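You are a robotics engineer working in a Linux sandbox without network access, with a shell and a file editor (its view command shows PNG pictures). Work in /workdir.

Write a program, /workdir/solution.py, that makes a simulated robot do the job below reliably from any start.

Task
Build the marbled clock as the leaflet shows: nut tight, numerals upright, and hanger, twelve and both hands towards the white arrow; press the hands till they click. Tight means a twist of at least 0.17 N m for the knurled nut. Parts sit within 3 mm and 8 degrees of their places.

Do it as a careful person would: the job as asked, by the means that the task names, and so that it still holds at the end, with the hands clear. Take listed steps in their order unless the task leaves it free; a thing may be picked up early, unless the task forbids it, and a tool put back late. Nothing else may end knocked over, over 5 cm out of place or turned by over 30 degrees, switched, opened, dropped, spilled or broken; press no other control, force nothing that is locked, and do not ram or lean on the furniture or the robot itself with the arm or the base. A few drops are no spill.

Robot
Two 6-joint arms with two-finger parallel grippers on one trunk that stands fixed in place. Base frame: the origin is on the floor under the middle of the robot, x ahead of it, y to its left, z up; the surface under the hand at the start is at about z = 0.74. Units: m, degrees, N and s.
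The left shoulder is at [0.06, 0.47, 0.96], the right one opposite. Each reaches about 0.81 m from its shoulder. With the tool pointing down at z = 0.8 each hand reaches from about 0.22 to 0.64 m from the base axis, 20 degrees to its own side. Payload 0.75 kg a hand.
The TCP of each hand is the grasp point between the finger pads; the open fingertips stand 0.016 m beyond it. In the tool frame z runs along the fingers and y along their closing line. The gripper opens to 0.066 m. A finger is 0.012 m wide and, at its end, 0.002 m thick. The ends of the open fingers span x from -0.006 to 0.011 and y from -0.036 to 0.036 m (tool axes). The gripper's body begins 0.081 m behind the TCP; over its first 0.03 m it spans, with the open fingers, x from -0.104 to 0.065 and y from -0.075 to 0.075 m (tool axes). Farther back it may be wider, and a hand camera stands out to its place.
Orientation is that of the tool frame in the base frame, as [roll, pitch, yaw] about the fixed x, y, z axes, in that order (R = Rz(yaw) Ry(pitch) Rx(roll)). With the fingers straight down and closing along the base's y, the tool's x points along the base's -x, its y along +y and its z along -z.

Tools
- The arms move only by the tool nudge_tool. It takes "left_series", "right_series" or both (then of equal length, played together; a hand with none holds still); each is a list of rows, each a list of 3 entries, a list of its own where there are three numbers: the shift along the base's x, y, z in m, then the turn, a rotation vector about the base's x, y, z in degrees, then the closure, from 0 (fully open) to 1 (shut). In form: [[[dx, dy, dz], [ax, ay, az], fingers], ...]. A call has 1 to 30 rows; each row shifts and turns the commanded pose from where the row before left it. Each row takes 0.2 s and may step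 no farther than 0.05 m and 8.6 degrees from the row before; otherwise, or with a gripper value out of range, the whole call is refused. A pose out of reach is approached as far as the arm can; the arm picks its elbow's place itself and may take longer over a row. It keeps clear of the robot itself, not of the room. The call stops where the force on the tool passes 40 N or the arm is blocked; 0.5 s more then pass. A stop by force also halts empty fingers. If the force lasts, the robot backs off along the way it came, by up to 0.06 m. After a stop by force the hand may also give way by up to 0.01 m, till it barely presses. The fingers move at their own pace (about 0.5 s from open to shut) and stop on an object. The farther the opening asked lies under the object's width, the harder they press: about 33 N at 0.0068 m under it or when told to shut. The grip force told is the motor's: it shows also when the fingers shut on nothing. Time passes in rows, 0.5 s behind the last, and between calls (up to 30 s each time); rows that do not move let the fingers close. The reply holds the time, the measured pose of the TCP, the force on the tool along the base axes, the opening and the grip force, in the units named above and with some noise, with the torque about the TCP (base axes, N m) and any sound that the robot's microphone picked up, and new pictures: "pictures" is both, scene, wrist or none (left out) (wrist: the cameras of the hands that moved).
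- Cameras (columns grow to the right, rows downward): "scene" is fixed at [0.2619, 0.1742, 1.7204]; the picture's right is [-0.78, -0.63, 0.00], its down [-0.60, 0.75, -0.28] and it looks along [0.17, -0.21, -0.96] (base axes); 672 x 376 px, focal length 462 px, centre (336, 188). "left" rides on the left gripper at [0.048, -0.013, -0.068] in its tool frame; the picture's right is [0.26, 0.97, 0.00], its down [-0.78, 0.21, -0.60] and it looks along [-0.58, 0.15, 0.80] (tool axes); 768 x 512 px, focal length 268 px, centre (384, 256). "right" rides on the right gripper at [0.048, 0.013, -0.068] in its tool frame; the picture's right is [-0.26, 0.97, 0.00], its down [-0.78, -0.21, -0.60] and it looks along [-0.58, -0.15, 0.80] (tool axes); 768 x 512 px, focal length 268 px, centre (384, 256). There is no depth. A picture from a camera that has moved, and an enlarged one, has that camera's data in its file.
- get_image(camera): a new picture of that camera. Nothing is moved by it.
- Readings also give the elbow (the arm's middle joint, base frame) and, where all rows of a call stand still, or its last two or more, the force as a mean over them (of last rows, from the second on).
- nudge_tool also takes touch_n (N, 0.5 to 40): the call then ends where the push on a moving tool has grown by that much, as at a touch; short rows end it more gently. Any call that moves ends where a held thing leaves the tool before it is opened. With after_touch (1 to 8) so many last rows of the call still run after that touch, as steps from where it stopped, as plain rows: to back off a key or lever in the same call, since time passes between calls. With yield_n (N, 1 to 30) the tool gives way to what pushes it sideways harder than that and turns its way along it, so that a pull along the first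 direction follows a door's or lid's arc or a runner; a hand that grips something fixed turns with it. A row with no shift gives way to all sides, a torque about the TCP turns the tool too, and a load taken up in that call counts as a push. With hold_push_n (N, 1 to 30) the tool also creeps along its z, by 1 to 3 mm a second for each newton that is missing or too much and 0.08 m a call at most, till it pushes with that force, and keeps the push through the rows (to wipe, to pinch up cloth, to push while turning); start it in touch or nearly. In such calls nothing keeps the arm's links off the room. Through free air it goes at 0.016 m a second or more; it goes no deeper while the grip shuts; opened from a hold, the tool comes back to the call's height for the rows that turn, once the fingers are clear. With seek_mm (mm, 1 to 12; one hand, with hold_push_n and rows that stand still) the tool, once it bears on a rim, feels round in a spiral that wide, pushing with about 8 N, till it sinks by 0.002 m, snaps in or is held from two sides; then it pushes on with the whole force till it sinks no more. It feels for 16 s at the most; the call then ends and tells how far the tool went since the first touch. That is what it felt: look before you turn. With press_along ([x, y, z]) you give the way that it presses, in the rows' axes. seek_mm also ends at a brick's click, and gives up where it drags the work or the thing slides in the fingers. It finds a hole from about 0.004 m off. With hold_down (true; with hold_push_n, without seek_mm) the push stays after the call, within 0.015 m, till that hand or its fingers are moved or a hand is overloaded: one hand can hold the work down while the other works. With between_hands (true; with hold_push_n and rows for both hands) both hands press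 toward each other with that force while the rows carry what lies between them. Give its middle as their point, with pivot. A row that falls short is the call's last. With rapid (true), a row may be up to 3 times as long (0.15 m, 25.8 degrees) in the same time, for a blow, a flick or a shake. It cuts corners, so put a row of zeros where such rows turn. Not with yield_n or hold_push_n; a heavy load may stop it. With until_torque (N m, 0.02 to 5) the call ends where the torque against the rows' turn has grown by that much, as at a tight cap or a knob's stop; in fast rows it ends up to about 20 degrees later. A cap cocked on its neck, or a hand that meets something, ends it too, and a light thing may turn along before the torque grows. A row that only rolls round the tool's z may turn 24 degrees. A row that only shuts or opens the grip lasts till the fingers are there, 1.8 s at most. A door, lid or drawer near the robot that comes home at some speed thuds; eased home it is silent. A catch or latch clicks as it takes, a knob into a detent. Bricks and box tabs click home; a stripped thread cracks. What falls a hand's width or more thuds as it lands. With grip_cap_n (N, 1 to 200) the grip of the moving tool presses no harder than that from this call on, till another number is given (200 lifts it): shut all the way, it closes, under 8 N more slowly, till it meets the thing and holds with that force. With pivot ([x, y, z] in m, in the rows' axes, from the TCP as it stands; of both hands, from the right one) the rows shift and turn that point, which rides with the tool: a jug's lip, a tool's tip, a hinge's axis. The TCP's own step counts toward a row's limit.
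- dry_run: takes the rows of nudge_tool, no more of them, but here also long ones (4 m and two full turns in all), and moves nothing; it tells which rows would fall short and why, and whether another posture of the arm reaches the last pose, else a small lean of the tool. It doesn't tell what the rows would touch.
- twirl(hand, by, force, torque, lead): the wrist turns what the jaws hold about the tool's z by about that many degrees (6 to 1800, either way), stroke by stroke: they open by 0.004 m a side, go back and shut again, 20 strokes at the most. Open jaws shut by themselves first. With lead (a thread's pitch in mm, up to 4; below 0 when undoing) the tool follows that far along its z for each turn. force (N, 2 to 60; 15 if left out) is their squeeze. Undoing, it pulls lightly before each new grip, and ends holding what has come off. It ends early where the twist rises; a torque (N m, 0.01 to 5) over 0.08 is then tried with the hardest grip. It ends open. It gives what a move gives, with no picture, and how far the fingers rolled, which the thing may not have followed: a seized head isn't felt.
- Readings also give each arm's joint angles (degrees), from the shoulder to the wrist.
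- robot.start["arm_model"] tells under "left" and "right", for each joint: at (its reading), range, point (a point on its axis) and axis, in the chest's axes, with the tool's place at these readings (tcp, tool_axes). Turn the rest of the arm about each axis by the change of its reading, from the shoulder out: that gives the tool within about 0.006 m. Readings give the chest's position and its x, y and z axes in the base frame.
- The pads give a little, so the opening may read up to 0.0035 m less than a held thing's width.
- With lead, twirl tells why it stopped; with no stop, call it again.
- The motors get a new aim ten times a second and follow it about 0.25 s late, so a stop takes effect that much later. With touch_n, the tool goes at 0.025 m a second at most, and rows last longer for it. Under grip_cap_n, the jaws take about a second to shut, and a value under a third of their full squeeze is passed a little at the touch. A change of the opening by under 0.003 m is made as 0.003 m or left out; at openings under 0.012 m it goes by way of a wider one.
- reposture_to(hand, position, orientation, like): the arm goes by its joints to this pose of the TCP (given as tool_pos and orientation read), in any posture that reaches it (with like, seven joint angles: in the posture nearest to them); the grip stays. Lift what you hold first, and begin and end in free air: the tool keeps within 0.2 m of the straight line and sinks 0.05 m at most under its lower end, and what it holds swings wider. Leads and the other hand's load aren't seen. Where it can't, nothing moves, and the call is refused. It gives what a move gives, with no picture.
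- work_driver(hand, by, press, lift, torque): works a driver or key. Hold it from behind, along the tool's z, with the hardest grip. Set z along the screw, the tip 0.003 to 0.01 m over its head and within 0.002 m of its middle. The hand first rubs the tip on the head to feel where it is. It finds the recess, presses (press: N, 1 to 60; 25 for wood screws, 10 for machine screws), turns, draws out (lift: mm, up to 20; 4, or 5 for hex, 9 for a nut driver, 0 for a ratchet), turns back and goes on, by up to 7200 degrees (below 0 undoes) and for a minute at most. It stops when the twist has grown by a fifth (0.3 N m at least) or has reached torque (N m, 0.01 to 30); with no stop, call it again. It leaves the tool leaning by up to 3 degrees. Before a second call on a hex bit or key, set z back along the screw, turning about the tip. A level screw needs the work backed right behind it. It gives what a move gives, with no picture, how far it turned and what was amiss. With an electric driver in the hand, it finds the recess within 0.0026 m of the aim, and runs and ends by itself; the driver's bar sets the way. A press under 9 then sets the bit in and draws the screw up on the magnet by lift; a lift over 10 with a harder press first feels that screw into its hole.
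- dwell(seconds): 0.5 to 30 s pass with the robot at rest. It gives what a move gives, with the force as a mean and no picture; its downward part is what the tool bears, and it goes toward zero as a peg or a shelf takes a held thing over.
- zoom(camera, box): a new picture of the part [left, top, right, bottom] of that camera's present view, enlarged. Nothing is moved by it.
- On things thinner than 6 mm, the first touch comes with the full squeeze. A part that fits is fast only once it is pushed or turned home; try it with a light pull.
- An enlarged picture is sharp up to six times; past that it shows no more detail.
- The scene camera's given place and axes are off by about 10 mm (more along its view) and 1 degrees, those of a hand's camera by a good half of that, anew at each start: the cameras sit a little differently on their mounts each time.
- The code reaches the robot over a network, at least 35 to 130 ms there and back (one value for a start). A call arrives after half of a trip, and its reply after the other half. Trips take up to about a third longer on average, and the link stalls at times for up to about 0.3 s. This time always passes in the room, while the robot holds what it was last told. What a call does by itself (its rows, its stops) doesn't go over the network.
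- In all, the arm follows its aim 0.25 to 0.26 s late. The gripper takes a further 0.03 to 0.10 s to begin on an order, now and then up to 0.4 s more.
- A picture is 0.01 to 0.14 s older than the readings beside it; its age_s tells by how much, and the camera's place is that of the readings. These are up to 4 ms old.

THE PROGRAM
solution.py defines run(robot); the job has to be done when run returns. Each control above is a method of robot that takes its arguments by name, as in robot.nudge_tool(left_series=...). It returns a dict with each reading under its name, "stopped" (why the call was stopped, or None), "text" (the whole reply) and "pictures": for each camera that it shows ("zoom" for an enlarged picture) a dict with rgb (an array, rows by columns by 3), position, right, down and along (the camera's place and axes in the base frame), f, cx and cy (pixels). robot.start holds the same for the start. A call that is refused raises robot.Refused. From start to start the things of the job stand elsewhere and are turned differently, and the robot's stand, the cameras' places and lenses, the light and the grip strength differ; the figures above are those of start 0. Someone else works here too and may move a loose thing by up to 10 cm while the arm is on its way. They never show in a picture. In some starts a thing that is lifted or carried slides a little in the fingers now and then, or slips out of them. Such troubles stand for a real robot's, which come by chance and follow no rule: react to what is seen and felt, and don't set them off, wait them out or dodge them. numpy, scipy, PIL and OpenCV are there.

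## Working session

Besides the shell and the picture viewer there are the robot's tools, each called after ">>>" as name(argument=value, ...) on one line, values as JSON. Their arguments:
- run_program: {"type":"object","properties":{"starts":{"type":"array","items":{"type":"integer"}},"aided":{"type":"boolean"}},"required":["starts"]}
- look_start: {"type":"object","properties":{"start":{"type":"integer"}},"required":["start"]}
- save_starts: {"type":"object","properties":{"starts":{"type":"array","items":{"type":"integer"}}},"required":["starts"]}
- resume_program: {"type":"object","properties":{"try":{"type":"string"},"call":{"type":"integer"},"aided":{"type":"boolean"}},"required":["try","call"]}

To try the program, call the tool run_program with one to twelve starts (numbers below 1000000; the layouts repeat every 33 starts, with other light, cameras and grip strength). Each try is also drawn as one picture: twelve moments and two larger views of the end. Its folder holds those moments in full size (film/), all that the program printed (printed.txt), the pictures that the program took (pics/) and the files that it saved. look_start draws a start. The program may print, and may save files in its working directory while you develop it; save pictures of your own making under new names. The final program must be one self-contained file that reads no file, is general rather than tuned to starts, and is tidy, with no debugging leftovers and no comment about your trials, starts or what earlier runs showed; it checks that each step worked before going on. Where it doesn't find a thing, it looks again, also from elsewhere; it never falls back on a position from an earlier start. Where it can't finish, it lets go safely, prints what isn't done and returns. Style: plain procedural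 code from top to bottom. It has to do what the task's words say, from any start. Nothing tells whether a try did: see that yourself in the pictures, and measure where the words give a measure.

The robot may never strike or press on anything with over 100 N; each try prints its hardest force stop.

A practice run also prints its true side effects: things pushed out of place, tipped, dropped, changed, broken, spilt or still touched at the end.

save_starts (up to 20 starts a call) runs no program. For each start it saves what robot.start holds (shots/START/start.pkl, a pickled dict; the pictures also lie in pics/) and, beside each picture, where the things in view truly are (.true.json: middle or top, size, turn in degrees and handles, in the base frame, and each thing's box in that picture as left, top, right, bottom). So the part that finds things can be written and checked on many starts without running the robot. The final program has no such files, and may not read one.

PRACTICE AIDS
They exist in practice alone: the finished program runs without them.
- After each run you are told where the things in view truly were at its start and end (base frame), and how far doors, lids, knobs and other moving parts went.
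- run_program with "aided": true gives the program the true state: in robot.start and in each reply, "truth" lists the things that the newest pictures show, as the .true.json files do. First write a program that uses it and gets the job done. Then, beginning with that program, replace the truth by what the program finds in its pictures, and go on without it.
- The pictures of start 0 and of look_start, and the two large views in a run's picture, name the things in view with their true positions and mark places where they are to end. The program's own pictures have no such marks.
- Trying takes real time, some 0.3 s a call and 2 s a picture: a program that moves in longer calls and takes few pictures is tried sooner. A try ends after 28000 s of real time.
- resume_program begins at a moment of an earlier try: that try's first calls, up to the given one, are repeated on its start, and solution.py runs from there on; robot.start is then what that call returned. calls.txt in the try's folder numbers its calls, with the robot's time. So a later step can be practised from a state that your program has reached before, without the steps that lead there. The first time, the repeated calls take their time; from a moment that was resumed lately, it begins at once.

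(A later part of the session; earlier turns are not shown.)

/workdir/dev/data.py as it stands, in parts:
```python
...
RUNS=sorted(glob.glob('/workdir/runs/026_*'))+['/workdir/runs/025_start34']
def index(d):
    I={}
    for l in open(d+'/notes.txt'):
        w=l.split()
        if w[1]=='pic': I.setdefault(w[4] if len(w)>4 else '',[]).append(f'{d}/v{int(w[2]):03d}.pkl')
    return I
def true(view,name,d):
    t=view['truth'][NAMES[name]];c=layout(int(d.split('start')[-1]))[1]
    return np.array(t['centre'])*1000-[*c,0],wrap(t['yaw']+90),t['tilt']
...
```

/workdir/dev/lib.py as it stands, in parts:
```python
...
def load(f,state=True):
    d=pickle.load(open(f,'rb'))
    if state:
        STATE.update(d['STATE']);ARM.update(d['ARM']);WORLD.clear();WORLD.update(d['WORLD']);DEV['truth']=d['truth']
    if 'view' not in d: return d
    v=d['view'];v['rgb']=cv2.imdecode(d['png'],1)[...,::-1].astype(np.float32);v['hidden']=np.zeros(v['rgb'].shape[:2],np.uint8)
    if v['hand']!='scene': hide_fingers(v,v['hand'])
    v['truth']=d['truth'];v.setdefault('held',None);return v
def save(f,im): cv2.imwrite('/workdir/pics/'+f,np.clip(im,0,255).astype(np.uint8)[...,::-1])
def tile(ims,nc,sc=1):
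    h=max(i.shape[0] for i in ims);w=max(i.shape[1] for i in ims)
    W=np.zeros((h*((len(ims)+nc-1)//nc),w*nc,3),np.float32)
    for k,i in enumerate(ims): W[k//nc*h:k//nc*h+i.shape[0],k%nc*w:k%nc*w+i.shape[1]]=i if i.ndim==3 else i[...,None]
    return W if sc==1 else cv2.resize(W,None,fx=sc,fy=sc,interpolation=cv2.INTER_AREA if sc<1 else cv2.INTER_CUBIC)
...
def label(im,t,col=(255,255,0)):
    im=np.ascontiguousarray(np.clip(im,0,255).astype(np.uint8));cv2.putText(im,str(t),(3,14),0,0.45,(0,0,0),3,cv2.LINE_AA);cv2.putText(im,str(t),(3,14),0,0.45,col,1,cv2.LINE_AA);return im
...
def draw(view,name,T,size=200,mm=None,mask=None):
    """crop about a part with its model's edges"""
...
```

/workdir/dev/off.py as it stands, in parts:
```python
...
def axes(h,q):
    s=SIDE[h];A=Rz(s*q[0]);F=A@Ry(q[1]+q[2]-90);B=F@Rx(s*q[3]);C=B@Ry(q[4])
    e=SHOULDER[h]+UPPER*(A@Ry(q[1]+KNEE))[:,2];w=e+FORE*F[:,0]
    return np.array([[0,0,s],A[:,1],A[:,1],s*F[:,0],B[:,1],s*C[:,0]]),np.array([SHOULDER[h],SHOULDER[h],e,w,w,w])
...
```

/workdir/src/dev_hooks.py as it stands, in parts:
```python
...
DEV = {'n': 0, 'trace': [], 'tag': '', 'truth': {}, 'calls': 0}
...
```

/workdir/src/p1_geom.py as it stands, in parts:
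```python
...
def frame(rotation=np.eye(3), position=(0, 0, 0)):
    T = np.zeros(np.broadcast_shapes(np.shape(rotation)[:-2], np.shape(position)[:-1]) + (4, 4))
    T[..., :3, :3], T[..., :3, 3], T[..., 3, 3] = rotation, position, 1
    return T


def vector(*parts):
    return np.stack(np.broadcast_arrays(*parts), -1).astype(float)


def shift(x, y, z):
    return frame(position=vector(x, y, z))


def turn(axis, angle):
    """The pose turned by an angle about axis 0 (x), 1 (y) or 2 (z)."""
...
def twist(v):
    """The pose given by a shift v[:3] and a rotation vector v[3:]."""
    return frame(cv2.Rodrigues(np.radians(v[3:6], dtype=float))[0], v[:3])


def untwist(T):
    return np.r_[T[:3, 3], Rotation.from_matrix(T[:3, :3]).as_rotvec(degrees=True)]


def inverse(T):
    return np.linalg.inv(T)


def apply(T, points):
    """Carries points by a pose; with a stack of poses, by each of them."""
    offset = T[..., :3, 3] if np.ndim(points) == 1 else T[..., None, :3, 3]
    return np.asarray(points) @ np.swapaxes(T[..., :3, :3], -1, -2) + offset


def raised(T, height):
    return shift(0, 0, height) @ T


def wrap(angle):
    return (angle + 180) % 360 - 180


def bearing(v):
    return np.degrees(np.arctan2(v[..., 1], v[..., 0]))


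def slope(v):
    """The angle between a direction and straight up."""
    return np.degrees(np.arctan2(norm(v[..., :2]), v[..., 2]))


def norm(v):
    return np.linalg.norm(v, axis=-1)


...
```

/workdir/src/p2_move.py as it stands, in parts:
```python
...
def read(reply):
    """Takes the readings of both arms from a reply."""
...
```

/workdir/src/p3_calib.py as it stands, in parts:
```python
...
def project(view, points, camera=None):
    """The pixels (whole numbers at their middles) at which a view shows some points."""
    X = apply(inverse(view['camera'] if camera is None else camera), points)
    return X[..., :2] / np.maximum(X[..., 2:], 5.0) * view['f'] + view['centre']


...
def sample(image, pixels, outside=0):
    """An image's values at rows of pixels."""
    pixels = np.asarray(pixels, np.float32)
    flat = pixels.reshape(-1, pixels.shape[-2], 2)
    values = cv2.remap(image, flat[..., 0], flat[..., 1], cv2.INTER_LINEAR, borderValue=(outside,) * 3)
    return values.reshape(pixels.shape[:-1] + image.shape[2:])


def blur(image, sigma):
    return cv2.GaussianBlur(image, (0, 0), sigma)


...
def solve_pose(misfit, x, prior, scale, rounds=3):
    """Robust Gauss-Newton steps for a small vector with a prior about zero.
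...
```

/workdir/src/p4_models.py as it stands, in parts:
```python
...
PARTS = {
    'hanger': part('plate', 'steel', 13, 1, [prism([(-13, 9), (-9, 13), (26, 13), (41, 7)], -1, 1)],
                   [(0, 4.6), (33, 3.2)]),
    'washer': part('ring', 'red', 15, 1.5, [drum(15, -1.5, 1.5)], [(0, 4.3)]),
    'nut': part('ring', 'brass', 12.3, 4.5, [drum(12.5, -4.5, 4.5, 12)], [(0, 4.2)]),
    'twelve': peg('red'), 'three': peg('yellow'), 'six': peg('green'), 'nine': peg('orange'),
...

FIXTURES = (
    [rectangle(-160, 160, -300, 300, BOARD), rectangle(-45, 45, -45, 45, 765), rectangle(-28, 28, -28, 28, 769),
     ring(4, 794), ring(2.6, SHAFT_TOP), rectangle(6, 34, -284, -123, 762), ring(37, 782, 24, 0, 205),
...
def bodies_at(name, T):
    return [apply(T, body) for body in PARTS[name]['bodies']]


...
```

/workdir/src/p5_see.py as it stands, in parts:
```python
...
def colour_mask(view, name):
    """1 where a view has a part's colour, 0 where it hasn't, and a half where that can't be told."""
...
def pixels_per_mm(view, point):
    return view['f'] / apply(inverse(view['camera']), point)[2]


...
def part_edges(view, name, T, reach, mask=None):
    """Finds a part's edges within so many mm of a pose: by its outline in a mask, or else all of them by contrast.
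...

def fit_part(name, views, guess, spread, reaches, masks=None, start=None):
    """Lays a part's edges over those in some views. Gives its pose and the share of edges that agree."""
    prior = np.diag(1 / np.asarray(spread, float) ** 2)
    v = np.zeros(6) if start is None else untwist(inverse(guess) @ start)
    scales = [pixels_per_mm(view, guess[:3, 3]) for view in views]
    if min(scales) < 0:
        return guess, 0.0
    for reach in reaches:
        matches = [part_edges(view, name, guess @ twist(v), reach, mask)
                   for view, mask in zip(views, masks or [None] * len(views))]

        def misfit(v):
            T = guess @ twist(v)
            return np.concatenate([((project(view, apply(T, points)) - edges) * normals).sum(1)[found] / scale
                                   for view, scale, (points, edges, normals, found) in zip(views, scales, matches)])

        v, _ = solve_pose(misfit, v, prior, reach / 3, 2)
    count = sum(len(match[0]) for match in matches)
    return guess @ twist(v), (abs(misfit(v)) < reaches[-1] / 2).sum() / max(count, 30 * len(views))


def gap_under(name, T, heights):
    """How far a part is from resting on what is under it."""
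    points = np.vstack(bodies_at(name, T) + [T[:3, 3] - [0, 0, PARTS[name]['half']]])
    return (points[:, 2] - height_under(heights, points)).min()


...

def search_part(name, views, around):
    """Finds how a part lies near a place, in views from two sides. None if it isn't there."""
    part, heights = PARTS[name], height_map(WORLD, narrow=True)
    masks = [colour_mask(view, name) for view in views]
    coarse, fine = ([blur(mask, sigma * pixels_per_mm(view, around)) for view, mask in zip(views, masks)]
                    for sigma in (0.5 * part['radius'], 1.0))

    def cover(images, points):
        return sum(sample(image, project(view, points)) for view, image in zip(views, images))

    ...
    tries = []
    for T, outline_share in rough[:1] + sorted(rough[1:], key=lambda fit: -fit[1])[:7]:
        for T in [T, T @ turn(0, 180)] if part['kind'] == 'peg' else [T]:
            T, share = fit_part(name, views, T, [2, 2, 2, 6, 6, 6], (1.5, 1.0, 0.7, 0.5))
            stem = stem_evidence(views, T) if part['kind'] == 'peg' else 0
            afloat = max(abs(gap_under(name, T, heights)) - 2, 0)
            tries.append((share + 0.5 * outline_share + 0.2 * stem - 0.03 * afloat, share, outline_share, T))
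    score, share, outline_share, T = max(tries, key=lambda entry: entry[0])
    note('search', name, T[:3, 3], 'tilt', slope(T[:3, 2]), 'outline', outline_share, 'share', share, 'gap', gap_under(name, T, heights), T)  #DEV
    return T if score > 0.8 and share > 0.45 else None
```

```bash
cd /workdir && cat exp/common.py && cat dev/lib.py dev/data.py dev/t_search.py dev/last.sh dev/show.py dev/layouts.py
```

```text
def radial(hand, point):
    return bearing(np.asarray(point)[:2] - apply(STATE['board_from_base'], SHOULDER[hand])[:2])


def easy(hand, point, lean=30, want=None):
    best = None
    for h in np.arange(-180, 180, 5.0):
        T = pinch(point, h, lean)
        m = joint_margin(hand, T)
        if m < 4: continue
        c = abs(joints_for(hand, T) - ARM[hand]['q']).max() if want is None else abs(wrap(h - want))
        if best is None or c < best[0]: best = (c, T)
    return None if best is None else best[1]


def boot(hand):
    use(hand)
    s = SIDE[hand]
    travel(hand, easy(hand, (-90, -100 * s, 900), want=0))
    note('mount ok', calibrate_mount(hand))
    travel(hand, easy(hand, (-60, -60 * s, 990), want=0))
    look(hand, True)
    for p, w in (((0, -60 * s, 900), 90 * s), ((0, 0, 850), 0)):
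        T = easy(hand, p, want=w)
        if T is not None:
            travel(hand, T); look(hand)


def zoom_at(hand, point, size=60):
    arm = ARM[hand]
    v = {'camera': tool(hand) @ arm['mount'], 'f': 267.8, 'centre': np.array([383.5, 255.5])}
    u, w = project(v, point)
    k = size * 267.8 / apply(inverse(v['camera']), point)[2] / 2
    k = int(np.clip(k, 43, 255))
    u, w = np.clip(u, 1.5 * k, 768 - 1.5 * k), np.clip(w, k, 512 - k)
    return snap(hand, [int(u - 1.5 * k), int(w - k), int(u + 1.5 * k), int(w + k)])


def status(hand, T, what=''):
    a = ARM[hand]
    note(what, 'miss', miss(hand, T), 'rot', untwist(T @ inverse(tool(hand)))[3:], 'F', a['force'], 'open', a['opening'], a['squeeze'])


def start_number():
    import os
    return int(os.getcwd().split('start')[-1].split('_')[0])


def known(s):
    import json
    ns = {}
    exec(open('/workdir/dev/layouts.py').read(), ns)
    T, c = ns['layout'](s)
    names = {'hanger': 'clock hanger', 'washer': 'rubber washer', 'face': 'marbled clock face', 'nut': 'knurled nut', 'hour': 'hour hand', 'minute': 'minute hand',
             'twelve': 'numeral twelve peg', 'three': 'numeral three peg', 'six': 'numeral six peg', 'nine': 'numeral nine peg'}
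    return {k: (np.array(T[n]['centre']) * 1000 - [*c, 0], T[n]['yaw'] + 90, T[n]['tilt']) for k, n in names.items() if n in T}


NAMES = {'hanger': 'clock hanger', 'washer': 'rubber washer', 'face': 'marbled clock face', 'nut': 'knurled nut', 'hour': 'hour hand', 'minute': 'minute hand',
         'twelve': 'numeral twelve peg', 'three': 'numeral three peg', 'six': 'numeral six peg', 'nine': 'numeral nine peg', 'movement': 'clock movement'}
BACK = {'hanger': 14, 'hour': 12, 'minute': 21}


def truth(name):
    """reference point (hole/hub, mid height), yaw, tilt in the board frame"""
    ns = {}
    exec(open('/workdir/dev/layouts.py').read(), ns)
    c = ns['layout'](start_number())[1]
    t = DEV['truth'][NAMES[name]]
    yaw = wrap(t['yaw'] + 90)
    p = np.array(t['centre']) * 1000 - [*c, 0] - BACK.get(name, 0) * turn(2, yaw)[:3, 0]
    return p, yaw, t['tilt']


def settle(hand, T, tol=0.7, tries=4):
    for _ in range(tries):
        if norm(miss(hand, T) * [1, 1, 0.6]) < tol:
            break
        glide(hand, T)


def shot(hand, tag, name=None, size=70):
    DEV['tag'] = tag
    zoom_at(hand, fingertips(tool(hand)), size)
    if name:
        p, yaw, tilt = truth(name)
        note(tag, name, p, 'yaw', yaw, 'tilt', tilt, 'in tool', apply(inverse(tool(hand)), p), 'tips', fingertips(tool(hand)), 'open', ARM[hand]['opening'], ARM[hand]['squeeze'], ARM[hand]['force'])


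def grab(hand, name, T, opening, cap=200):
    ARM[hand]['asked'] = opening
    travel(hand, raised(T, 25)); look(hand)
    glide(hand, raised(T, 12)); settle(hand, raised(T, 12), 1.0)
    glide(hand, T, 4); settle(hand, T, 1.0, 2)
    status(hand, T, 'down')
    shot(hand, 'before', name)
    set_opening(hand, 0, grip_cap_n=cap)
    shot(hand, 'shut', name)
    glide(hand, raised(T, 25), 5)
    shot(hand, 'lifted', name)


def comfort(hand, T):
    return min(joint_margin(hand, T) * 3, joints_for(hand, T)[2] - 30)


def pair(hand, A, B, z, leans=(30,), heads=np.arange(0, 360, 5.0), x=0):
    """best grasp (in the part's frame) for taking a part from pose A to pose B"""
    G = max((pinch((x, 0, z), a, ln) for a in heads for ln in leans), key=lambda G: min(comfort(hand, A @ G), comfort(hand, B @ G)))
    note('pair', comfort(hand, A @ G), comfort(hand, B @ G), bearing(G[:2, 0]))
    return G


def pose(name):
    p, yaw, tilt = truth(name)
    return shift(*p) @ turn(2, yaw)


def brief(r):
    return [l for l in r['text'].split('\n') if not l.startswith(('time', 'left', 'chest', 'right_j', 'right_e', 'right_wrist', 'right_tool', 'right_ori'))]


def centre(name):
    ns = {}
    exec(open('/workdir/dev/layouts.py').read(), ns)
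    return np.array(DEV['truth'][NAMES[name]]['centre']) * 1000 - [*ns['layout'](start_number())[1], 0]
import glob, os, sys, json
exec(''.join(open(f).read() for f in sorted(glob.glob('/workdir/src/p[0-9]*.py'))+['/workdir/src/dev_hooks.py']))
VERB=[False]
def note(*a):
    if VERB[0]: print(*[round(float(x), 2) if isinstance(x, (float, np.floating)) else x for x in a])
def load(f,state=True):
    d=pickle.load(open(f,'rb'))
    if state:
        STATE.update(d['STATE']);ARM.update(d['ARM']);WORLD.clear();WORLD.update(d['WORLD']);DEV['truth']=d['truth']
    if 'view' not in d: return d
    v=d['view'];v['rgb']=cv2.imdecode(d['png'],1)[...,::-1].astype(np.float32);v['hidden']=np.zeros(v['rgb'].shape[:2],np.uint8)
    if v['hand']!='scene': hide_fingers(v,v['hand'])
    v['truth']=d['truth'];v.setdefault('held',None);return v
def save(f,im): cv2.imwrite('/workdir/pics/'+f,np.clip(im,0,255).astype(np.uint8)[...,::-1])
def tile(ims,nc,sc=1):
    h=max(i.shape[0] for i in ims);w=max(i.shape[1] for i in ims)
    W=np.zeros((h*((len(ims)+nc-1)//nc),w*nc,3),np.float32)
    for k,i in enumerate(ims): W[k//nc*h:k//nc*h+i.shape[0],k%nc*w:k%nc*w+i.shape[1]]=i if i.ndim==3 else i[...,None]
    return W if sc==1 else cv2.resize(W,None,fx=sc,fy=sc,interpolation=cv2.INTER_AREA if sc<1 else cv2.INTER_CUBIC)
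def dots(im,uv,col=(255,0,255),r=1.0,k=1):
    for u,v in np.reshape(uv,(-1,2)):
        if abs(u)<3000 and abs(v)<3000: cv2.circle(im,(int(((u+.5)*k-.5)*16),int(((v+.5)*k-.5)*16)),int(r*16),col,-1,cv2.LINE_AA,4)
    return im
def label(im,t,col=(255,255,0)):
    im=np.ascontiguousarray(np.clip(im,0,255).astype(np.uint8));cv2.putText(im,str(t),(3,14),0,0.45,(0,0,0),3,cv2.LINE_AA);cv2.putText(im,str(t),(3,14),0,0.45,col,1,cv2.LINE_AA);return im
def flat(view,T,x0,x1,y0,y1,k=8,grid=5):
    """resample the plane z=0 of frame T; x to the right, y up"""
    xs=x0+(np.arange((x1-x0)*k)+.5)/k;ys=y1-(np.arange((y1-y0)*k)+.5)/k
    X=np.stack(np.broadcast_arrays(xs[None,:],ys[:,None],0.),-1)
    im=np.ascontiguousarray(np.clip(sample(view['rgb'],project(view,apply(T,X))),0,255).astype(np.uint8))
    if grid:
        o=im.copy()
        for x in range(int(np.ceil(x0/grid))*grid,x1,grid):
            cv2.line(o,(int((x-x0)*k),0),(int((x-x0)*k),9999),(0,255,255),1)
            if x%(2*grid)==0: cv2.putText(im,str(x),(int((x-x0)*k)+1,10),0,.35,(255,255,0),1);cv2.putText(o,str(x),(int((x-x0)*k)+1,10),0,.35,(255,255,0),1)
        for y in range(int(np.ceil(y0/grid))*grid,y1,grid):
            cv2.line(o,(0,int((y1-y)*k)),(9999,int((y1-y)*k)),(0,255,255),1)
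            if y%(2*grid)==0: cv2.putText(im,str(y),(0,int((y1-y)*k)-1),0,.35,(255,255,0),1);cv2.putText(o,str(y),(0,int((y1-y)*k)-1),0,.35,(255,255,0),1)
        im=cv2.addWeighted(im,.65,o,.35,0)
    return im

def draw(view,name,T,size=200,mm=None,mask=None):
    """crop about a part with its model's edges"""
    k=pixels_per_mm(view,T[:3,3]);mm=mm or (70 if PARTS[name]['kind'] in('plate','pointer') else 42)
    c=project(view,apply(T,np.vstack(PARTS[name]['bodies']).max(0)/2+np.vstack(PARTS[name]['bodies']).min(0)/2));z=size/(mm*k)
    M=np.array([[z,0,size/2-z*c[0]],[0,z,size/2-z*c[1]]])
    src=view['rgb'] if mask is None else view['rgb']*(.4+.6*mask[...,None])
    im=np.ascontiguousarray(cv2.warpAffine(blur(src,max(.01,.4/z)),M,(size,size)).astype(np.uint8))
    cam=inverse(T)@view['camera'];P=np.vstack([outline(view,PARTS[name]['bodies'],cam,1.5*k)[0],face_rims(name,cam[:3,3])[::2,:3]])
    dots(im,project(view,P,cam)*z+M[:,2],(255,0,255),.7)
    dots(im,project(view,np.array([[6,0,PARTS[name]['half']]]),cam)*z+M[:,2],(0,0,255),2)
    return im
exec(open('/workdir/dev/lib.py').read());exec(open('/workdir/dev/layouts.py').read())
NAMES = {'hanger': 'clock hanger', 'washer': 'rubber washer', 'face': 'marbled clock face', 'nut': 'knurled nut', 'hour': 'hour hand', 'minute': 'minute hand',
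         'twelve': 'numeral twelve peg', 'three': 'numeral three peg', 'six': 'numeral six peg', 'nine': 'numeral nine peg', 'movement': 'clock movement'}
RUNS=sorted(glob.glob('/workdir/runs/026_*'))+['/workdir/runs/025_start34']
def index(d):
    I={}
    for l in open(d+'/notes.txt'):
        w=l.split()
        if w[1]=='pic': I.setdefault(w[4] if len(w)>4 else '',[]).append(f'{d}/v{int(w[2]):03d}.pkl')
    return I
def true(view,name,d):
    t=view['truth'][NAMES[name]];c=layout(int(d.split('start')[-1]))[1]
    return np.array(t['centre'])*1000-[*c,0],wrap(t['yaw']+90),t['tilt']
def wide(f):
    """a stored wide view with the calibration that followed it"""
    n=int(f[-7:-4]);g=f[:-7]+'%03d.pkl'%(n+1);v=load(f);calibrate(v);return v
exec(open('/workdir/dev/data.py').read())
names=sys.argv[1].split(',') if len(sys.argv)>1 else ['hanger','washer','nut','twelve','three','six','nine','hour','minute']
ims=[];R=[];OUT={}
def note(*a): R.append(a)
for d in RUNS[:-1]:
    I=index(d)
    for n in names:
        V=[load(f) for f in I['zoom_'+n]];p,yaw,tilt=true(V[1],n,d);t=time.time()
        T=search_part(n,V,p+np.r_[np.random.uniform(-6,6,2),0]);a=R[-1];OUT[d,n]=T
        b=np.vstack(PARTS[n]['bodies']);c=(b.max(0)+b.min(0))/2
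        e=apply(T,c)-p if T is not None else np.zeros(3)
        bad=T is None or abs(a[4]-tilt)>6 and n!='nut' or abs(e).max()>2.5
        if bad or a[6]<.6 or a[8]<.55 or '-v' in sys.argv:
            print(d[-2:],n,'err',e,'tilt %.0f/%.0f outl %.2f share %.2f gap %.1f t %.1f'%(a[4],tilt,a[6],a[8],a[10],time.time()-t),'BAD' if bad else '')
            T=a[11]
            ims+=[label(draw(v,n,T,170,mask=colour_mask(v,n)),d[-2:]) for v in V]
pickle.dump(OUT,open('/tmp/fits.pkl','wb'))
save('a.png',tile(ims[:64],8))
#!/bin/bash
# last.sh [ncols scale ids...] : notes of the newest run, and its pictures
cd /workdir; d=$(ls -d runs/* | tail -1); echo $d; grep -v -e calib -e ' pic ' $d/notes.txt | cut -c1-${W:-200}
grep ' pic ' $d/notes.txt | awk '{printf "%s:%s ",$3,$5}'
[ -n "$1" ] && python3 dev/show.py $d "$@"; true
exec(open('/workdir/dev/lib.py').read())
# show.py rundir ncols scale ids...
d=sys.argv[1];ids=[]
for a in sys.argv[4:]:
    p=[int(x) for x in a.split(':')];ids+=p if len(p)==1 else list(range(p[0],p[1]+1,p[2] if len(p)>2 else 1))
sc=float(sys.argv[3])
save('a.png',tile([label(cv2.resize(load(f'{d}/v{i:03d}.pkl')['rgb'],None,fx=sc,fy=sc,interpolation=cv2.INTER_AREA),i) for i in ids if os.path.exists(f'{d}/v{i:03d}.pkl')],int(sys.argv[2])))
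import json
def layout(s):
    T={t['name']:t for c in ('scene','left','right') for t in json.load(open(f'/workdir/shots/{s%33}/pics/000_{c}.true.json'))['things']}
    for n,o in (('clock movement',(0,0)),('green lesson board',(0,0)),('clock hanger',(.105,-.135)),('rubber washer',(.105,-.2)),('marbled clock face',(0,.205))):
        if n in T: return T,[round((T[n]['centre'][i]-o[i])*1000) for i in (0,1)]
```

```bash
cd /workdir && for f in e4 e5 e6 e8 e9 e10 e11; do echo "## $f"; cat exp/$f.py; done; python3 dev/layouts.py | head -50
```

```text
## e4


def put(hand, name, T, rel, zs, opening):
    """T: tool orientation; rel: the hole in the tool frame"""
    def at(z):
        return frame(T[:3, :3], np.array([0, 0, z]) - T[:3, :3] @ rel)
    travel(hand, at(815)); look(hand); settle(hand, at(813))
    shot(hand, 'over', name)
    for z in zs:
        glide(hand, at(z), 3, free=False)
        status(hand, at(z), 'z %d' % z)
    shot(hand, 'down', name)
    set_opening(hand, opening, free=False)
    shot(hand, 'released', name)
    glide(hand, at(830), 8)
    shot(hand, 'up', name)


def run(robot):
    wake_up(Counted(robot))
    boot('left')
    h = 'right'
    boot(h)
    checkpoint('booted')
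    T = pinch((91 + 6, -135, 759.5), 0, 30)
    note('margin', joint_margin(h, T))
    grab(h, 'hanger', T, 40)
    rel = apply(inverse(tool(h)), truth('hanger')[0])
    put(h, 'hanger', T, rel, (798, 786, 775), 40)
    checkpoint('hanger')
    T = pinch((105, -200, 760), 0, 30)
    grab(h, 'washer', T, 42, 10)
    rel = apply(inverse(tool(h)), truth('washer')[0])
    put(h, 'washer', T, rel, (798, 786, 777), 42)
    checkpoint('washer')
    h = 'left'
    use(h)
    best = None
    for a in (25, 115, 205, 295):
        for hd in (a + 90, a - 90):
            for ln in (45, 35, -45):
                p = np.array([0, 205, 0]) + 73.1 * turn(2, a)[:3, 0]
                m = min(joint_margin(h, pinch(p + [0, 0, 790], hd, ln)), joint_margin(h, pinch(73.1 * turn(2, a - 25)[:3, 0] + [0, 0, 800], hd - 25, ln)))
                if m > 0: note('face option', a, hd, ln, m)
    finish()
## e5


def run(robot):
    restore(robot, '/workdir/runs/013_start0/cp_washer.pkl')
    h = 'left'
    use(h)
    ln = 35
    G = turn(2, 115) @ shift(73.1, 0, 0) @ turn(2, -90) @ pinch((0, 0, 0), 0, ln) @ shift(5, 0, 0)   # lowest corner on the face's top
    T = shift(0, 205, 790 - 3.5) @ G
    ARM[h]['asked'] = 19.2
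    travel(h, raised(T, 30)); look(h)
    glide(h, raised(T, 8)); settle(h, raised(T, 7), 0.8)
    shot(h, 'above', 'face', 50)
    glide(h, raised(T, -1), 3, free=False)
    status(h, T, 'down')
    shot(h, 'before', 'face', 50)
    set_opening(h, 0, free=False)
    shot(h, 'shut', 'face', 50)
    glide(h, raised(T, 12), 3)
    shot(h, 'lift', 'face', 50)
    glide(h, raised(T, 40), 5)
    shot(h, 'lifted', 'face', 50)
    look(h)
    checkpoint('facelift')
    finish()
## e6


def run(robot):
    restore(robot, '/workdir/runs/014_start0/cp_facelift.pkl')
    h = 'left'
    F = fit_face(snap(h), shift(-1, 206, 829) @ turn(2, 25), [3, 3, 3, 4, 4, 3])
    rel = inverse(tool(h)) @ F

    def at(z):
        return shift(0, 0, z + 8) @ inverse(rel)
    travel(h, at(822), 835)
    v = look(h)
    F = fit_face(v, tool(h) @ rel, [1, 1, 1, 1, 1, 1]); rel = inverse(tool(h)) @ F
    note('F', untwist(F)); shot(h, 'over', 'face'); note('minus truth', F[:3, 3] - truth('face')[0])
    for k in range(4):
        glide(h, at(810))
        e = untwist(tool(h) @ rel); note('e', e)
        if norm(e[:2]) < 1: break
    for z in (798, 790, 782, 774):
        glide(h, at(z), 3, free=False)
        note(z, untwist(tool(h) @ rel), ARM[h]['force'])
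    F = fit_face(snap(h), tool(h) @ rel, [2, 2, 2, 3, 3, 2]); note('F', untwist(F))
    shot(h, 'down', 'face')
    set_opening(h, 18, free=False)
    shot(h, 'released', 'face')
    glide(h, raised(tool(h), 40), 5)
    shot(h, 'up', 'face')
    STATE['face_on'] = True
    note('F', untwist(fit_face(look(h), shift(0, 0, 781), [1, 1, 2, 1, 1, 5])))
    checkpoint('face')
    h = 'right'
    use(h)
    p = truth('nut')[0]
    T = easy(h, (p[0], p[1], 752 + 4.0), 30, -10)
    grab(h, 'nut', T, 36)
    checkpoint('nutlift')
    finish()
## e8


def creep(hand, commands, step=0.7):
    arm = ARM[hand]
    out, last = [], arm['command']
    for c in commands:
        n = int(np.ceil(norm(forward(hand, c)[:3, 3] - forward(hand, last)[:3, 3]) / step))
        out += list(np.linspace(last, c, max(n, 1) + 1)[1:]); last = c
    return send(hand, out + [last])


def run(robot):
    wake_up(Counted(robot))
    rng = np.random.default_rng(start_number())
    log = []
    h = 'right' if start_number() % 2 else 'left'
    use(h)
    arm = ARM[h]
    for k in range(40):
        T = None
        while T is None:
            p = np.array([rng.uniform(-70, 70), rng.uniform(-70, 70), 850])
            T = pinch(p, radial(h, p) + rng.uniform(15, 80), rng.choice([30, 30, 15]))
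            if joint_margin(h, T) < 3 or joints_for(h, T)[2] < 45: T = None
        travel(h, raised(T, 10), 860)
        e = [miss(h, raised(T, 10))]
        glide(h, T, 3); e.append(miss(h, T))
        v = k % 4
        for i in range(4):
            if norm(miss(h, T)[:2]) > 0.3:
                if v == 0: trim(h, T, 0.3, 1)
                if v == 1: glide(h, T, 0.6)
                if v == 2: creep(h, commands_along(h, line(h, aim(h), T, 0.6)))
                if v == 3:
                    error = miss(h, T)[:2]
                    here = fingertips(tool(h))
                    J = np.array([fingertips(tool_at(h, arm['q'] + 0.1 * x)) - here for x in np.eye(6)[3:5]]).T[:2] / 0.1
                    q = arm['command'] - arm['lag'] - arm['slack']
                    q[3:5] += 0.8 * np.linalg.solve(J.T @ J + 0.05 * np.eye(2), J.T @ error)
                    creep(h, commands_along(h, [q]), 0.4)
            e.append(miss(h, T))
        B = raised(aim(h), -4)
        if k // 4 % 2: glide(h, B, 0.6)
        else: creep(h, commands_along(h, line(h, aim(h), B, 0.6)))
        e.append(miss(h, raised(T, -4)))
        log.append((v, k // 4 % 2, np.array(e)))
    pickle.dump((h, log), open('log.pkl', 'wb'))
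    finish()
## e9


def run(robot):
    restore(robot, '/workdir/runs/021_start0/cp_nut.pkl')
    h = 'right'
    arm = ARM[h]
    set_opening(h, 36, free=False)
    glide(h, raised(tool(h), 30))
    ln, z = 25, 787.0
    hi, lo = 150, 60
    travel(h, pinch((0, 0, z), hi, ln)); settle(h, pinch((0, 0, z), hi, ln))

    def swing(a, b, **o):
        n = int(abs(b - a) / 8) + 1
        return send(h, commands_along(h, [joints_for(h, pinch((0, 0, z), a + (b - a) * t, ln)) for t in np.arange(1, n + 1) / n]), **o)
    tight = False
    for k in range(7):
        set_opening(h, 0, free=False, grip_cap_n=200)
        a, step, log = hi, 15, []
        while a - step >= lo and not tight:
            r = swing(a, a - step, free=False); a -= step
            t = np.dot(r['right_torque'], -arm['read'][:3, 2]) / np.cos(np.radians(ln)); log.append(t)
            step = 5 if t > 0.18 else 15
            tight = t > 0.38
        note(np.array(log), fingertips(tool(h)), arm['opening'], joints_for(h, tool(h))[2])
        set_opening(h, 34, free=False)
        shot(h, 'stroke')
        note(k, truth('nut'), truth('face'), truth('movement'))
        if tight: break
        swing(a, hi)
    glide(h, raised(tool(h), 40)); look(h)
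    checkpoint('tight')
    STATE['robot'].get_image(camera='scene')
    for name, a in (('twelve', 0), ('nine', 90)):
        F = fit_face(look(h), shift(0, 0, 782) @ turn(2, -5), [1, 1, 1, 1, 1, 5]); note('F', untwist(F))
        A = shift(*known(0)[name][0]) @ turn(2, known(0)[name][1]); B = F @ shift(*(62 * turn(2, a)[:3, 0])) @ shift(0, 0, 1)
        G = pair(h, A, B, 3.5, (30, 20, 10))
        grab(h, name, A @ G, 32)
        rel = inverse(tool(h)) @ pose(name)
        T = B @ inverse(rel)
        travel(h, raised(T, 20)); look(h); settle(h, raised(T, 10)); shot(h, 'over', name)
        note('want', B[:3, 3])
        for dz in (5, 0, -4):
            glide(h, raised(T, dz), 2, free=False); status(h, raised(T, dz), dz)
        shot(h, 'down', name)
        set_opening(h, 30, free=False); shot(h, 'released', name)
        glide(h, raised(tool(h), 40))
    checkpoint('pegs')
    finish()
## e10


def run(robot):
    restore(robot, '/workdir/runs/023_start0/cp_pegs.pkl')
    h = 'right'
    arm = ARM[h]
    for name, half, ztop, leans in (('hour', 4, 808, (10,)), ('minute', 5.5, 808, (30, 20))):
        p, yaw, _ = known(0)[name]
        A = shift(*(p - BACK[name] * turn(2, yaw)[:3, 0])) @ turn(2, yaw)
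        B = shift(0, 0, ztop + half)
        G = pair(h, A, B, 0.5, leans, [a + b for a in (0, 180) for b in range(-45, 46, 5)])
        grab(h, name, A @ G, 28)
        travel(h, raised(B @ G, 10)); look(h); shot(h, 'over', name)
        rel = inverse(tool(h)) @ pose(name)
        T = B @ inverse(rel)
        for k in range(8):
            glide(h, raised(T, 5), 3); glide(h, raised(T, 1.5), 2); trim(h, raised(T, 1.5), 0.4)
            e = miss(h, T)
            glide(h, raised(T, -5), 1, free=False); note(k, 'before', e, 'after', miss(h, T), arm['force'])
            if miss(h, T)[2] > 2: break
        shot(h, 'down', name)
        checkpoint(name + '_on')
        for f in (4, 8, 12, 16, 20, 25, 30):
            r = send(h, [arm['q'] + arm['lag'] + yield_for(h, rel[:3, 3], np.array([0, 0, -f]))], False)
            note(f, (tool(h) @ rel)[:3, 3], arm['force'])
            if r['stopped'] or 'click' in r['text']: break
        shot(h, 'pressed', name)
        send(h, [arm['q'] + arm['lag']], False)
        set_opening(h, 28, free=False); shot(h, 'released', name)
        glide(h, raised(tool(h), 30))
    checkpoint('hands')
    finish()
## e11


def run(robot):
    wake_up(Counted(robot))
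    DEV['tag'] = 'boot'
    for hand in ('left', 'right'):
        note('arm', hand, calibrate_arm(hand))
    DEV['tag'] = 'survey'
    for p in ((-130, -150), (60, -150), (60, 100), (-130, 100)):
        hand, poses = viewpoints(p, 930, heading=0)
        use(hand); travel(hand, poses[0]); look(hand)
    for name in ('hanger', 'washer', 'nut', 'twelve', 'three', 'six', 'nine', 'hour', 'minute'):
        if NAMES[name] not in DEV['truth']:
            note('unseen', name); continue
        p = centre(name)
        hand, poses = viewpoints(p, 850, (-50, 50))
        if not poses: note('no view', name, p)
        use(hand)
        for T in poses:
            travel(hand, T)
            DEV['tag'] = 'wide_' + name
            view = snap(hand); ok = calibrate(view)
            DEV['tag'] = 'zoom_' + name
            zoom_on(hand, centre(name) + ring(45 if name in ('hanger', 'hour', 'minute') else 22, 0))
            note(name, hand, ok, ARM[hand]['q'], miss(hand, T))
    finish()
```

View /workdir/start0/pics/000_scene.png

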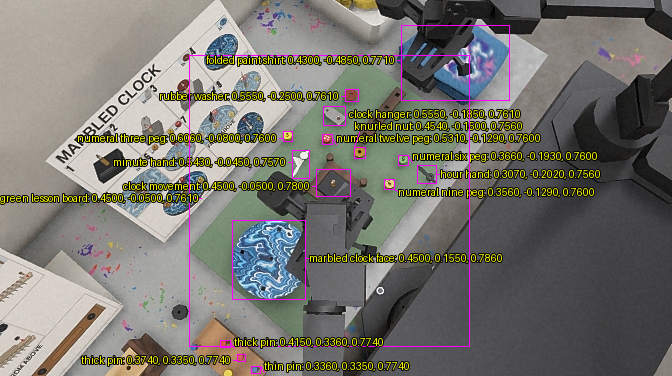

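```bash
cd /workdir && python3 - <<'E'
import pickle,numpy as np,cv2
D=pickle.load(open('dev/numerals.pkl','rb'))
print(type(D),[(k,np.shape(v)) for k,v in D.items()])
rows={}
for n,im in D.items():
    g=np.float32(im if im.ndim==2 else im[...,1])
    c=g[88:272,56:264]
    lo,hi=np.percentile(c,2),np.percentile(c,98)
    ink=(c-lo)/(hi-lo)
    if np.median(ink)>.5: ink=1-ink
    s=cv2.resize(ink,(26,23),interpolation=cv2.INTER_AREA)
    if n!='twelve': s=s[:,6:20]
    rows[n]=[''.join('#' if v>.66 else '+' if v>.33 else '.' for v in r) for r in s]
    print(n,lo,hi,np.median(c))
for i in range(23): print(' '.join(rows[n][i] for n in ('twelve','three','six','nine')))
E
```

```text
<class 'dict'> [('twelve', (320, 320, 3)), ('three', (320, 320, 3)), ('six', (320, 320, 3)), ('nine', (320, 320, 3))]
twelve 86.0 255.0 92.0
three 71.0 243.0 241.0
six 69.0 207.0 205.0
nine 69.0 220.0 216.0
......++.........+++++.... .....++++..... .....++++..... .....+++......
....####+.......#######+.. ...########... ....######+... ...+######+...
..+######......#########+. ..##########.. ...########+.. ..#########...
.+#######.....####+.+####. .+###...+###.. ..####..+###.. ..###+..####..
.###+####.....###+...+###. .+##+....###+. ..###....++... .+###....###..
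.++..####.....+++....+###. .........###.. .+##+......... .###+....###+.
.....####............####. ........+###.. .###+..++..... .###+....+###.
.....####...........+###+. .....++####... .###+#####+... .####....####.
.....####..........+####.. .....####+.... .##########+.. .+###+..+####.
.....####.........+####... .....######... .####+..+###.. ..###########.
.....####........+####.... ........+###.. .###+....###+. ...######+###.
.....####.......#####..... .........+##+. .###+....+##+. ....++++.+##+.
.....####......+###+...... ..++.....+###. .+##+....+##+. .........###+.
.....####.....+###+....... .###+....####. .+###....###+. ..+++....###..
.....####.....####+++++++. .+###+..+###+. ..###+..+###.. ..###+..###+..
.###########+.###########+ ..##########.. ..+########+.. ..#########...
.###########+.###########+ ...+#######... ...+######+... ...#######....
.+++++++++++..+++++++++++. .....++++..... ......+++..... .....+++......
.......................... .............. .............. ..............
.......................... .............. .............. ..............
.......................... .............. +++++++++++++. +++++++++++++.
.......................... .............. ############## ##############
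.......................... .............. ############## ##############
```

```bash
cd /workdir && python3 - <<'E'
import re
s=open('src/p5_see.py').read()
a=s.index('def fit_part');b=s.index('def gap_under')
s=s[:a]+'''def fit_part(name, views, guess, spread, reaches, masks=None, axes=np.eye(4), start=None):
    """Lays a part's edges over those in some views. Gives its pose and the share of edges that agree.

    The spread tells how far the guess may be off along and about the axes.
    """
    prior = np.diag(1 / np.asarray(spread, float) ** 2)
    about = frame(axes[:3, :3], guess[:3, 3])
    rest = inverse(about) @ guess
    v = np.zeros(6) if start is None else untwist(inverse(about) @ start @ inverse(rest))
    scales = [pixels_per_mm(view, guess[:3, 3]) for view in views]
    if min(scales) < 0:
        return guess, 0.0
    for reach in reaches:
        matches = [part_edges(view, name, about @ twist(v) @ rest, reach, mask)
                   for view, mask in zip(views, masks or [None] * len(views))]

        def misfit(v):
            T = about @ twist(v) @ rest
            return np.concatenate([((project(view, apply(T, points)) - edges) * normals).sum(1)[found] / scale
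                                   for view, scale, (points, edges, normals, found) in zip(views, scales, matches)])

        v, _ = solve_pose(misfit, v, prior, reach / 3, 2)
    count = sum(len(match[0]) for match in matches)
    return about @ twist(v) @ rest, (abs(misfit(v)) < reaches[-1] / 2).sum() / max(count, 30 * len(views))


'''+s[b:]
a=s.index('def search_part')
s=s[:a]+'''def at_rest(name, T, heights):
    """The pose squared to the level and set on what is under it, where it is near that."""
    axis = np.cross(T[:3, 2], [0, 0, 1]) + 1e-9
    excess = (slope(T[:3, 2]) + 45) % 90 - 45
    if abs(excess) < 13:
        T = frame((twist(np.r_[0, 0, 0, axis / norm(axis) * excess]) @ T)[:3, :3], T[:3, 3])
    gap = gap_under(name, T, heights)
    return raised(T, -gap) if abs(gap) < 3.5 else T


'''+s[a:]
s=s.replace('''    """Finds how a part lies near a place, in views from two sides. None if it isn't there."""''','''    """Finds how a part lies near a place, in views from two sides. Gives its pose and a score, 0 if it isn't there."""''')
a=s.index("    note('search'")
s=s[:a]+'''    rested, rested_share = fit_part(name, views, at_rest(name, T, heights), [2, 2, 0.1, 0.1, 0.1, 6], (1.5, 1.0, 0.7, 0.5))
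    if rested_share > share - 0.12:
        T = rested
    note('search', name, T[:3, 3], 'tilt', slope(T[:3, 2]), 'outline', outline_share, 'share', share, 'gap', gap_under(name, T, heights), rested_share, score)  #DEV
    return T, score * (score > 0.75 and share > 0.4 and outline_share > 0.5)


# The pegs' numerals in cells of 0.5 mm; the middle of the head lies under the ninth row.
NUMERALS = dict(zip(PEGS, zip(*(row.split() for row in """
......++.........+++++.... .....++++..... .....++++..... .....+++......
....####+.......#######+.. ...########... ....######+... ...+######+...
..+######......#########+. ..##########.. ...########+.. ..#########...
.+#######.....####+.+####. .+###...+###.. ..####..+###.. ..###+..####..
.###+####.....###+...+###. .+##+....###+. ..###....++... .+###....###..
.++..####.....+++....+###. .........###.. .+##+......... .###+....###+.
.....####............####. ........+###.. .###+..++..... .###+....+###.
.....####...........+###+. .....++####... .###+#####+... .####....####.
.....####..........+####.. .....####+.... .##########+.. .+###+..+####.
.....####.........+####... .....######... .####+..+###.. ..###########.
.....####........+####.... ........+###.. .###+....###+. ...######+###.
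.....####.......#####..... .........+##+. .###+....+##+. ....++++.+##+.
.....####......+###+...... ..++.....+###. .+##+....+##+. .........###+.
.....####.....+###+....... .###+....####. .+###....###+. ..+++....###..
.....####.....####+++++++. .+###+..+###+. ..###+..+###.. ..###+..###+..
.###########+.###########+ ..##########.. ..+########+.. ..#########...
.###########+.###########+ ...+#######... ...+######+... ...#######....
.+++++++++++..+++++++++++. .....++++..... ......+++..... .....+++......
.......................... .............. .............. ..............
.......................... .............. .............. ..............
.......................... .............. +++++++++++++. +++++++++++++.
.......................... .............. ############## ##############
.......................... .............. ############## ##############
""".strip().splitlines()))))


def read_numeral(name, views, T):
    """Turns a peg's pose about its axis until its x points up the numeral. Gives that and how well it matches."""
    cells = np.array([['.+#'.index(c) for c in row.center(36, '.')] for row in NUMERALS[name]], np.float32)
    ink = blur(np.pad(cells, ((9, 4), (0, 0))), 0.7)
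    steps = 8.75 - 0.5 * np.arange(36)
    points = vector(steps[:, None], steps, 4.5)
    inside = norm(points[..., :2]) < 8.8
    ink, points = ink[inside] - ink[inside].mean(), points[inside]
    views = [view for view in views if slope(apply(inverse(T), view['camera'][:3, 3]) - [0, 0, 4.5]) < 68]
    images = [blur(view['rgb'][..., 1], 0.3 * pixels_per_mm(view, T[:3, 3])) for view in views]

    def match(turns):
        best = []
        for view, image in zip(views, images):
            poses = T @ shift(*np.indices((5, 5)).reshape(2, -1, 1) * 0.4 - 0.8, 0) @ turn(2, turns)
            seen = sample(image, project(view, apply(poses, points)))
            seen -= seen.mean(-1, keepdims=True)
            best.append(abs(seen @ ink / (norm(seen) * norm(ink) + 1e-6)).max(0))
        return np.mean(best, 0)

    if not views:
        return T, 0.0
    turns = np.arange(0, 360, 6.0)
    turns = turns[match(turns).argmax()] + np.arange(-5, 5.1, 0.5)
    scores = match(turns)
    return T @ turn(2, turns[scores.argmax()]), scores.max()
'''
open('src/p5_see.py','w').write(s)
s=open('src/p4_models.py').read()
s=s.replace("\nFIXTURES = (","PEGS = {'twelve': 0, 'three': -90, 'six': 180, 'nine': 90}   # the bearings of their sockets\n\nFIXTURES = (")
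open('src/p4_models.py','w').write(s)
E
cat > dev/t_search.py <<'E'
exec(open('/workdir/dev/data.py').read())
names=sys.argv[1].split(',') if len(sys.argv)>1 else ['hanger','washer','nut','twelve','three','six','nine','hour','minute']
ims=[];R=[];OUT={};E=[];NU=[]
def note(*a): R.append(a)
for d in RUNS[:-1]:
    I=index(d)
    for n in names:
        V=[load(f) for f in I['zoom_'+n]];p,yaw,tilt=true(V[1],n,d);t=time.time()
        T,sc=search_part(n,V,p+np.r_[np.random.uniform(-6,6,2),0]);a=R[-1];OUT[d,n]=T
        b=np.vstack(bodies_at(n,T));c=(b.max(0)+b.min(0))/2
        b=np.vstack(PARTS[n]['bodies']);c=apply(T,(b.max(0)+b.min(0))/2)
        e=c-p;E.append(e)
        bad=sc==0 or abs(a[4]-tilt)>6 and n!='nut' or abs(e).max()>2
        if n in PEGS:
            t=time.time();r={m:read_numeral(m,V,T) for m in PEGS};T=r[n][0];OUT[d,n]=T
            NU.append((r[n][1],max(r[m][1] for m in PEGS if m!=n),wrap(bearing(T[:3,0])-yaw),tilt,time.time()-t))
        if bad or a[6]<.6 or a[8]<.5 or '-v' in sys.argv:
            print(d[-2:],n,'err',e,'tilt %.0f/%.0f outl %.2f share %.2f gap %.1f rest %.2f sc %.2f'%(a[4],tilt,a[6],a[8],a[10],a[11],a[12]),'BAD' if bad else '')
            ims+=[label(draw(v,n,T,170,mask=colour_mask(v,n)),d[-2:]) for v in V]
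pickle.dump(OUT,open('/tmp/fits.pkl','wb'))
print(np.mean(E,0),np.std(E,0));NU=np.array(NU)
if len(NU):
    up=NU[:,3]<10;print(NU[up].min(0),NU[up].max(0),NU[up].mean(0),NU[up].std(0));print(NU[~up])
if ims: save('a.png',tile(ims[:64],8))
E
python3 dev/t_search.py
```

```text
35 nut err [-0.62 -0.21  2.77] tilt 1/0 outl 1.00 share 0.88 gap 2.1 rest 0.51 sc 1.38 BAD
44 washer err [-0.15 -0.24  2.51] tilt 2/0 outl 1.00 share 0.83 gap 2.0 rest 0.56 sc 1.33 BAD
49 six err [-0.24  0.02 -0.05] tilt 0/0 outl 1.00 share 0.46 gap -0.0 rest 0.39 sc 0.96 
53 washer err [-0.04  0.06  2.27] tilt 1/0 outl 1.00 share 0.91 gap 1.8 rest 0.58 sc 1.41 BAD
53 nut err [-0.68  0.86  2.99] tilt 1/0 outl 0.99 share 0.75 gap 2.3 rest 0.30 sc 1.24 BAD
[0.07 0.01 0.6 ] [0.34 0.36 0.67]
[ 0.97  0.44 -1.29  0.    0.84] [0.99 0.87 1.29 0.   1.11] [ 0.98  0.72 -0.26  0.    0.96] [0.01 0.17 0.58 0.   0.07]
[[  0.     0.    76.48 180.     0.  ]
 [  0.96   0.85   0.73  42.     0.88]
 [  0.     0.    93.18 180.     0.  ]
 [  0.     0.    89.92  90.     0.  ]
 [  0.     0.    61.84 180.     0.  ]
 [  0.97   0.85   0.    42.     0.91]
 [  0.     0.    91.05  90.     0.  ]]
```

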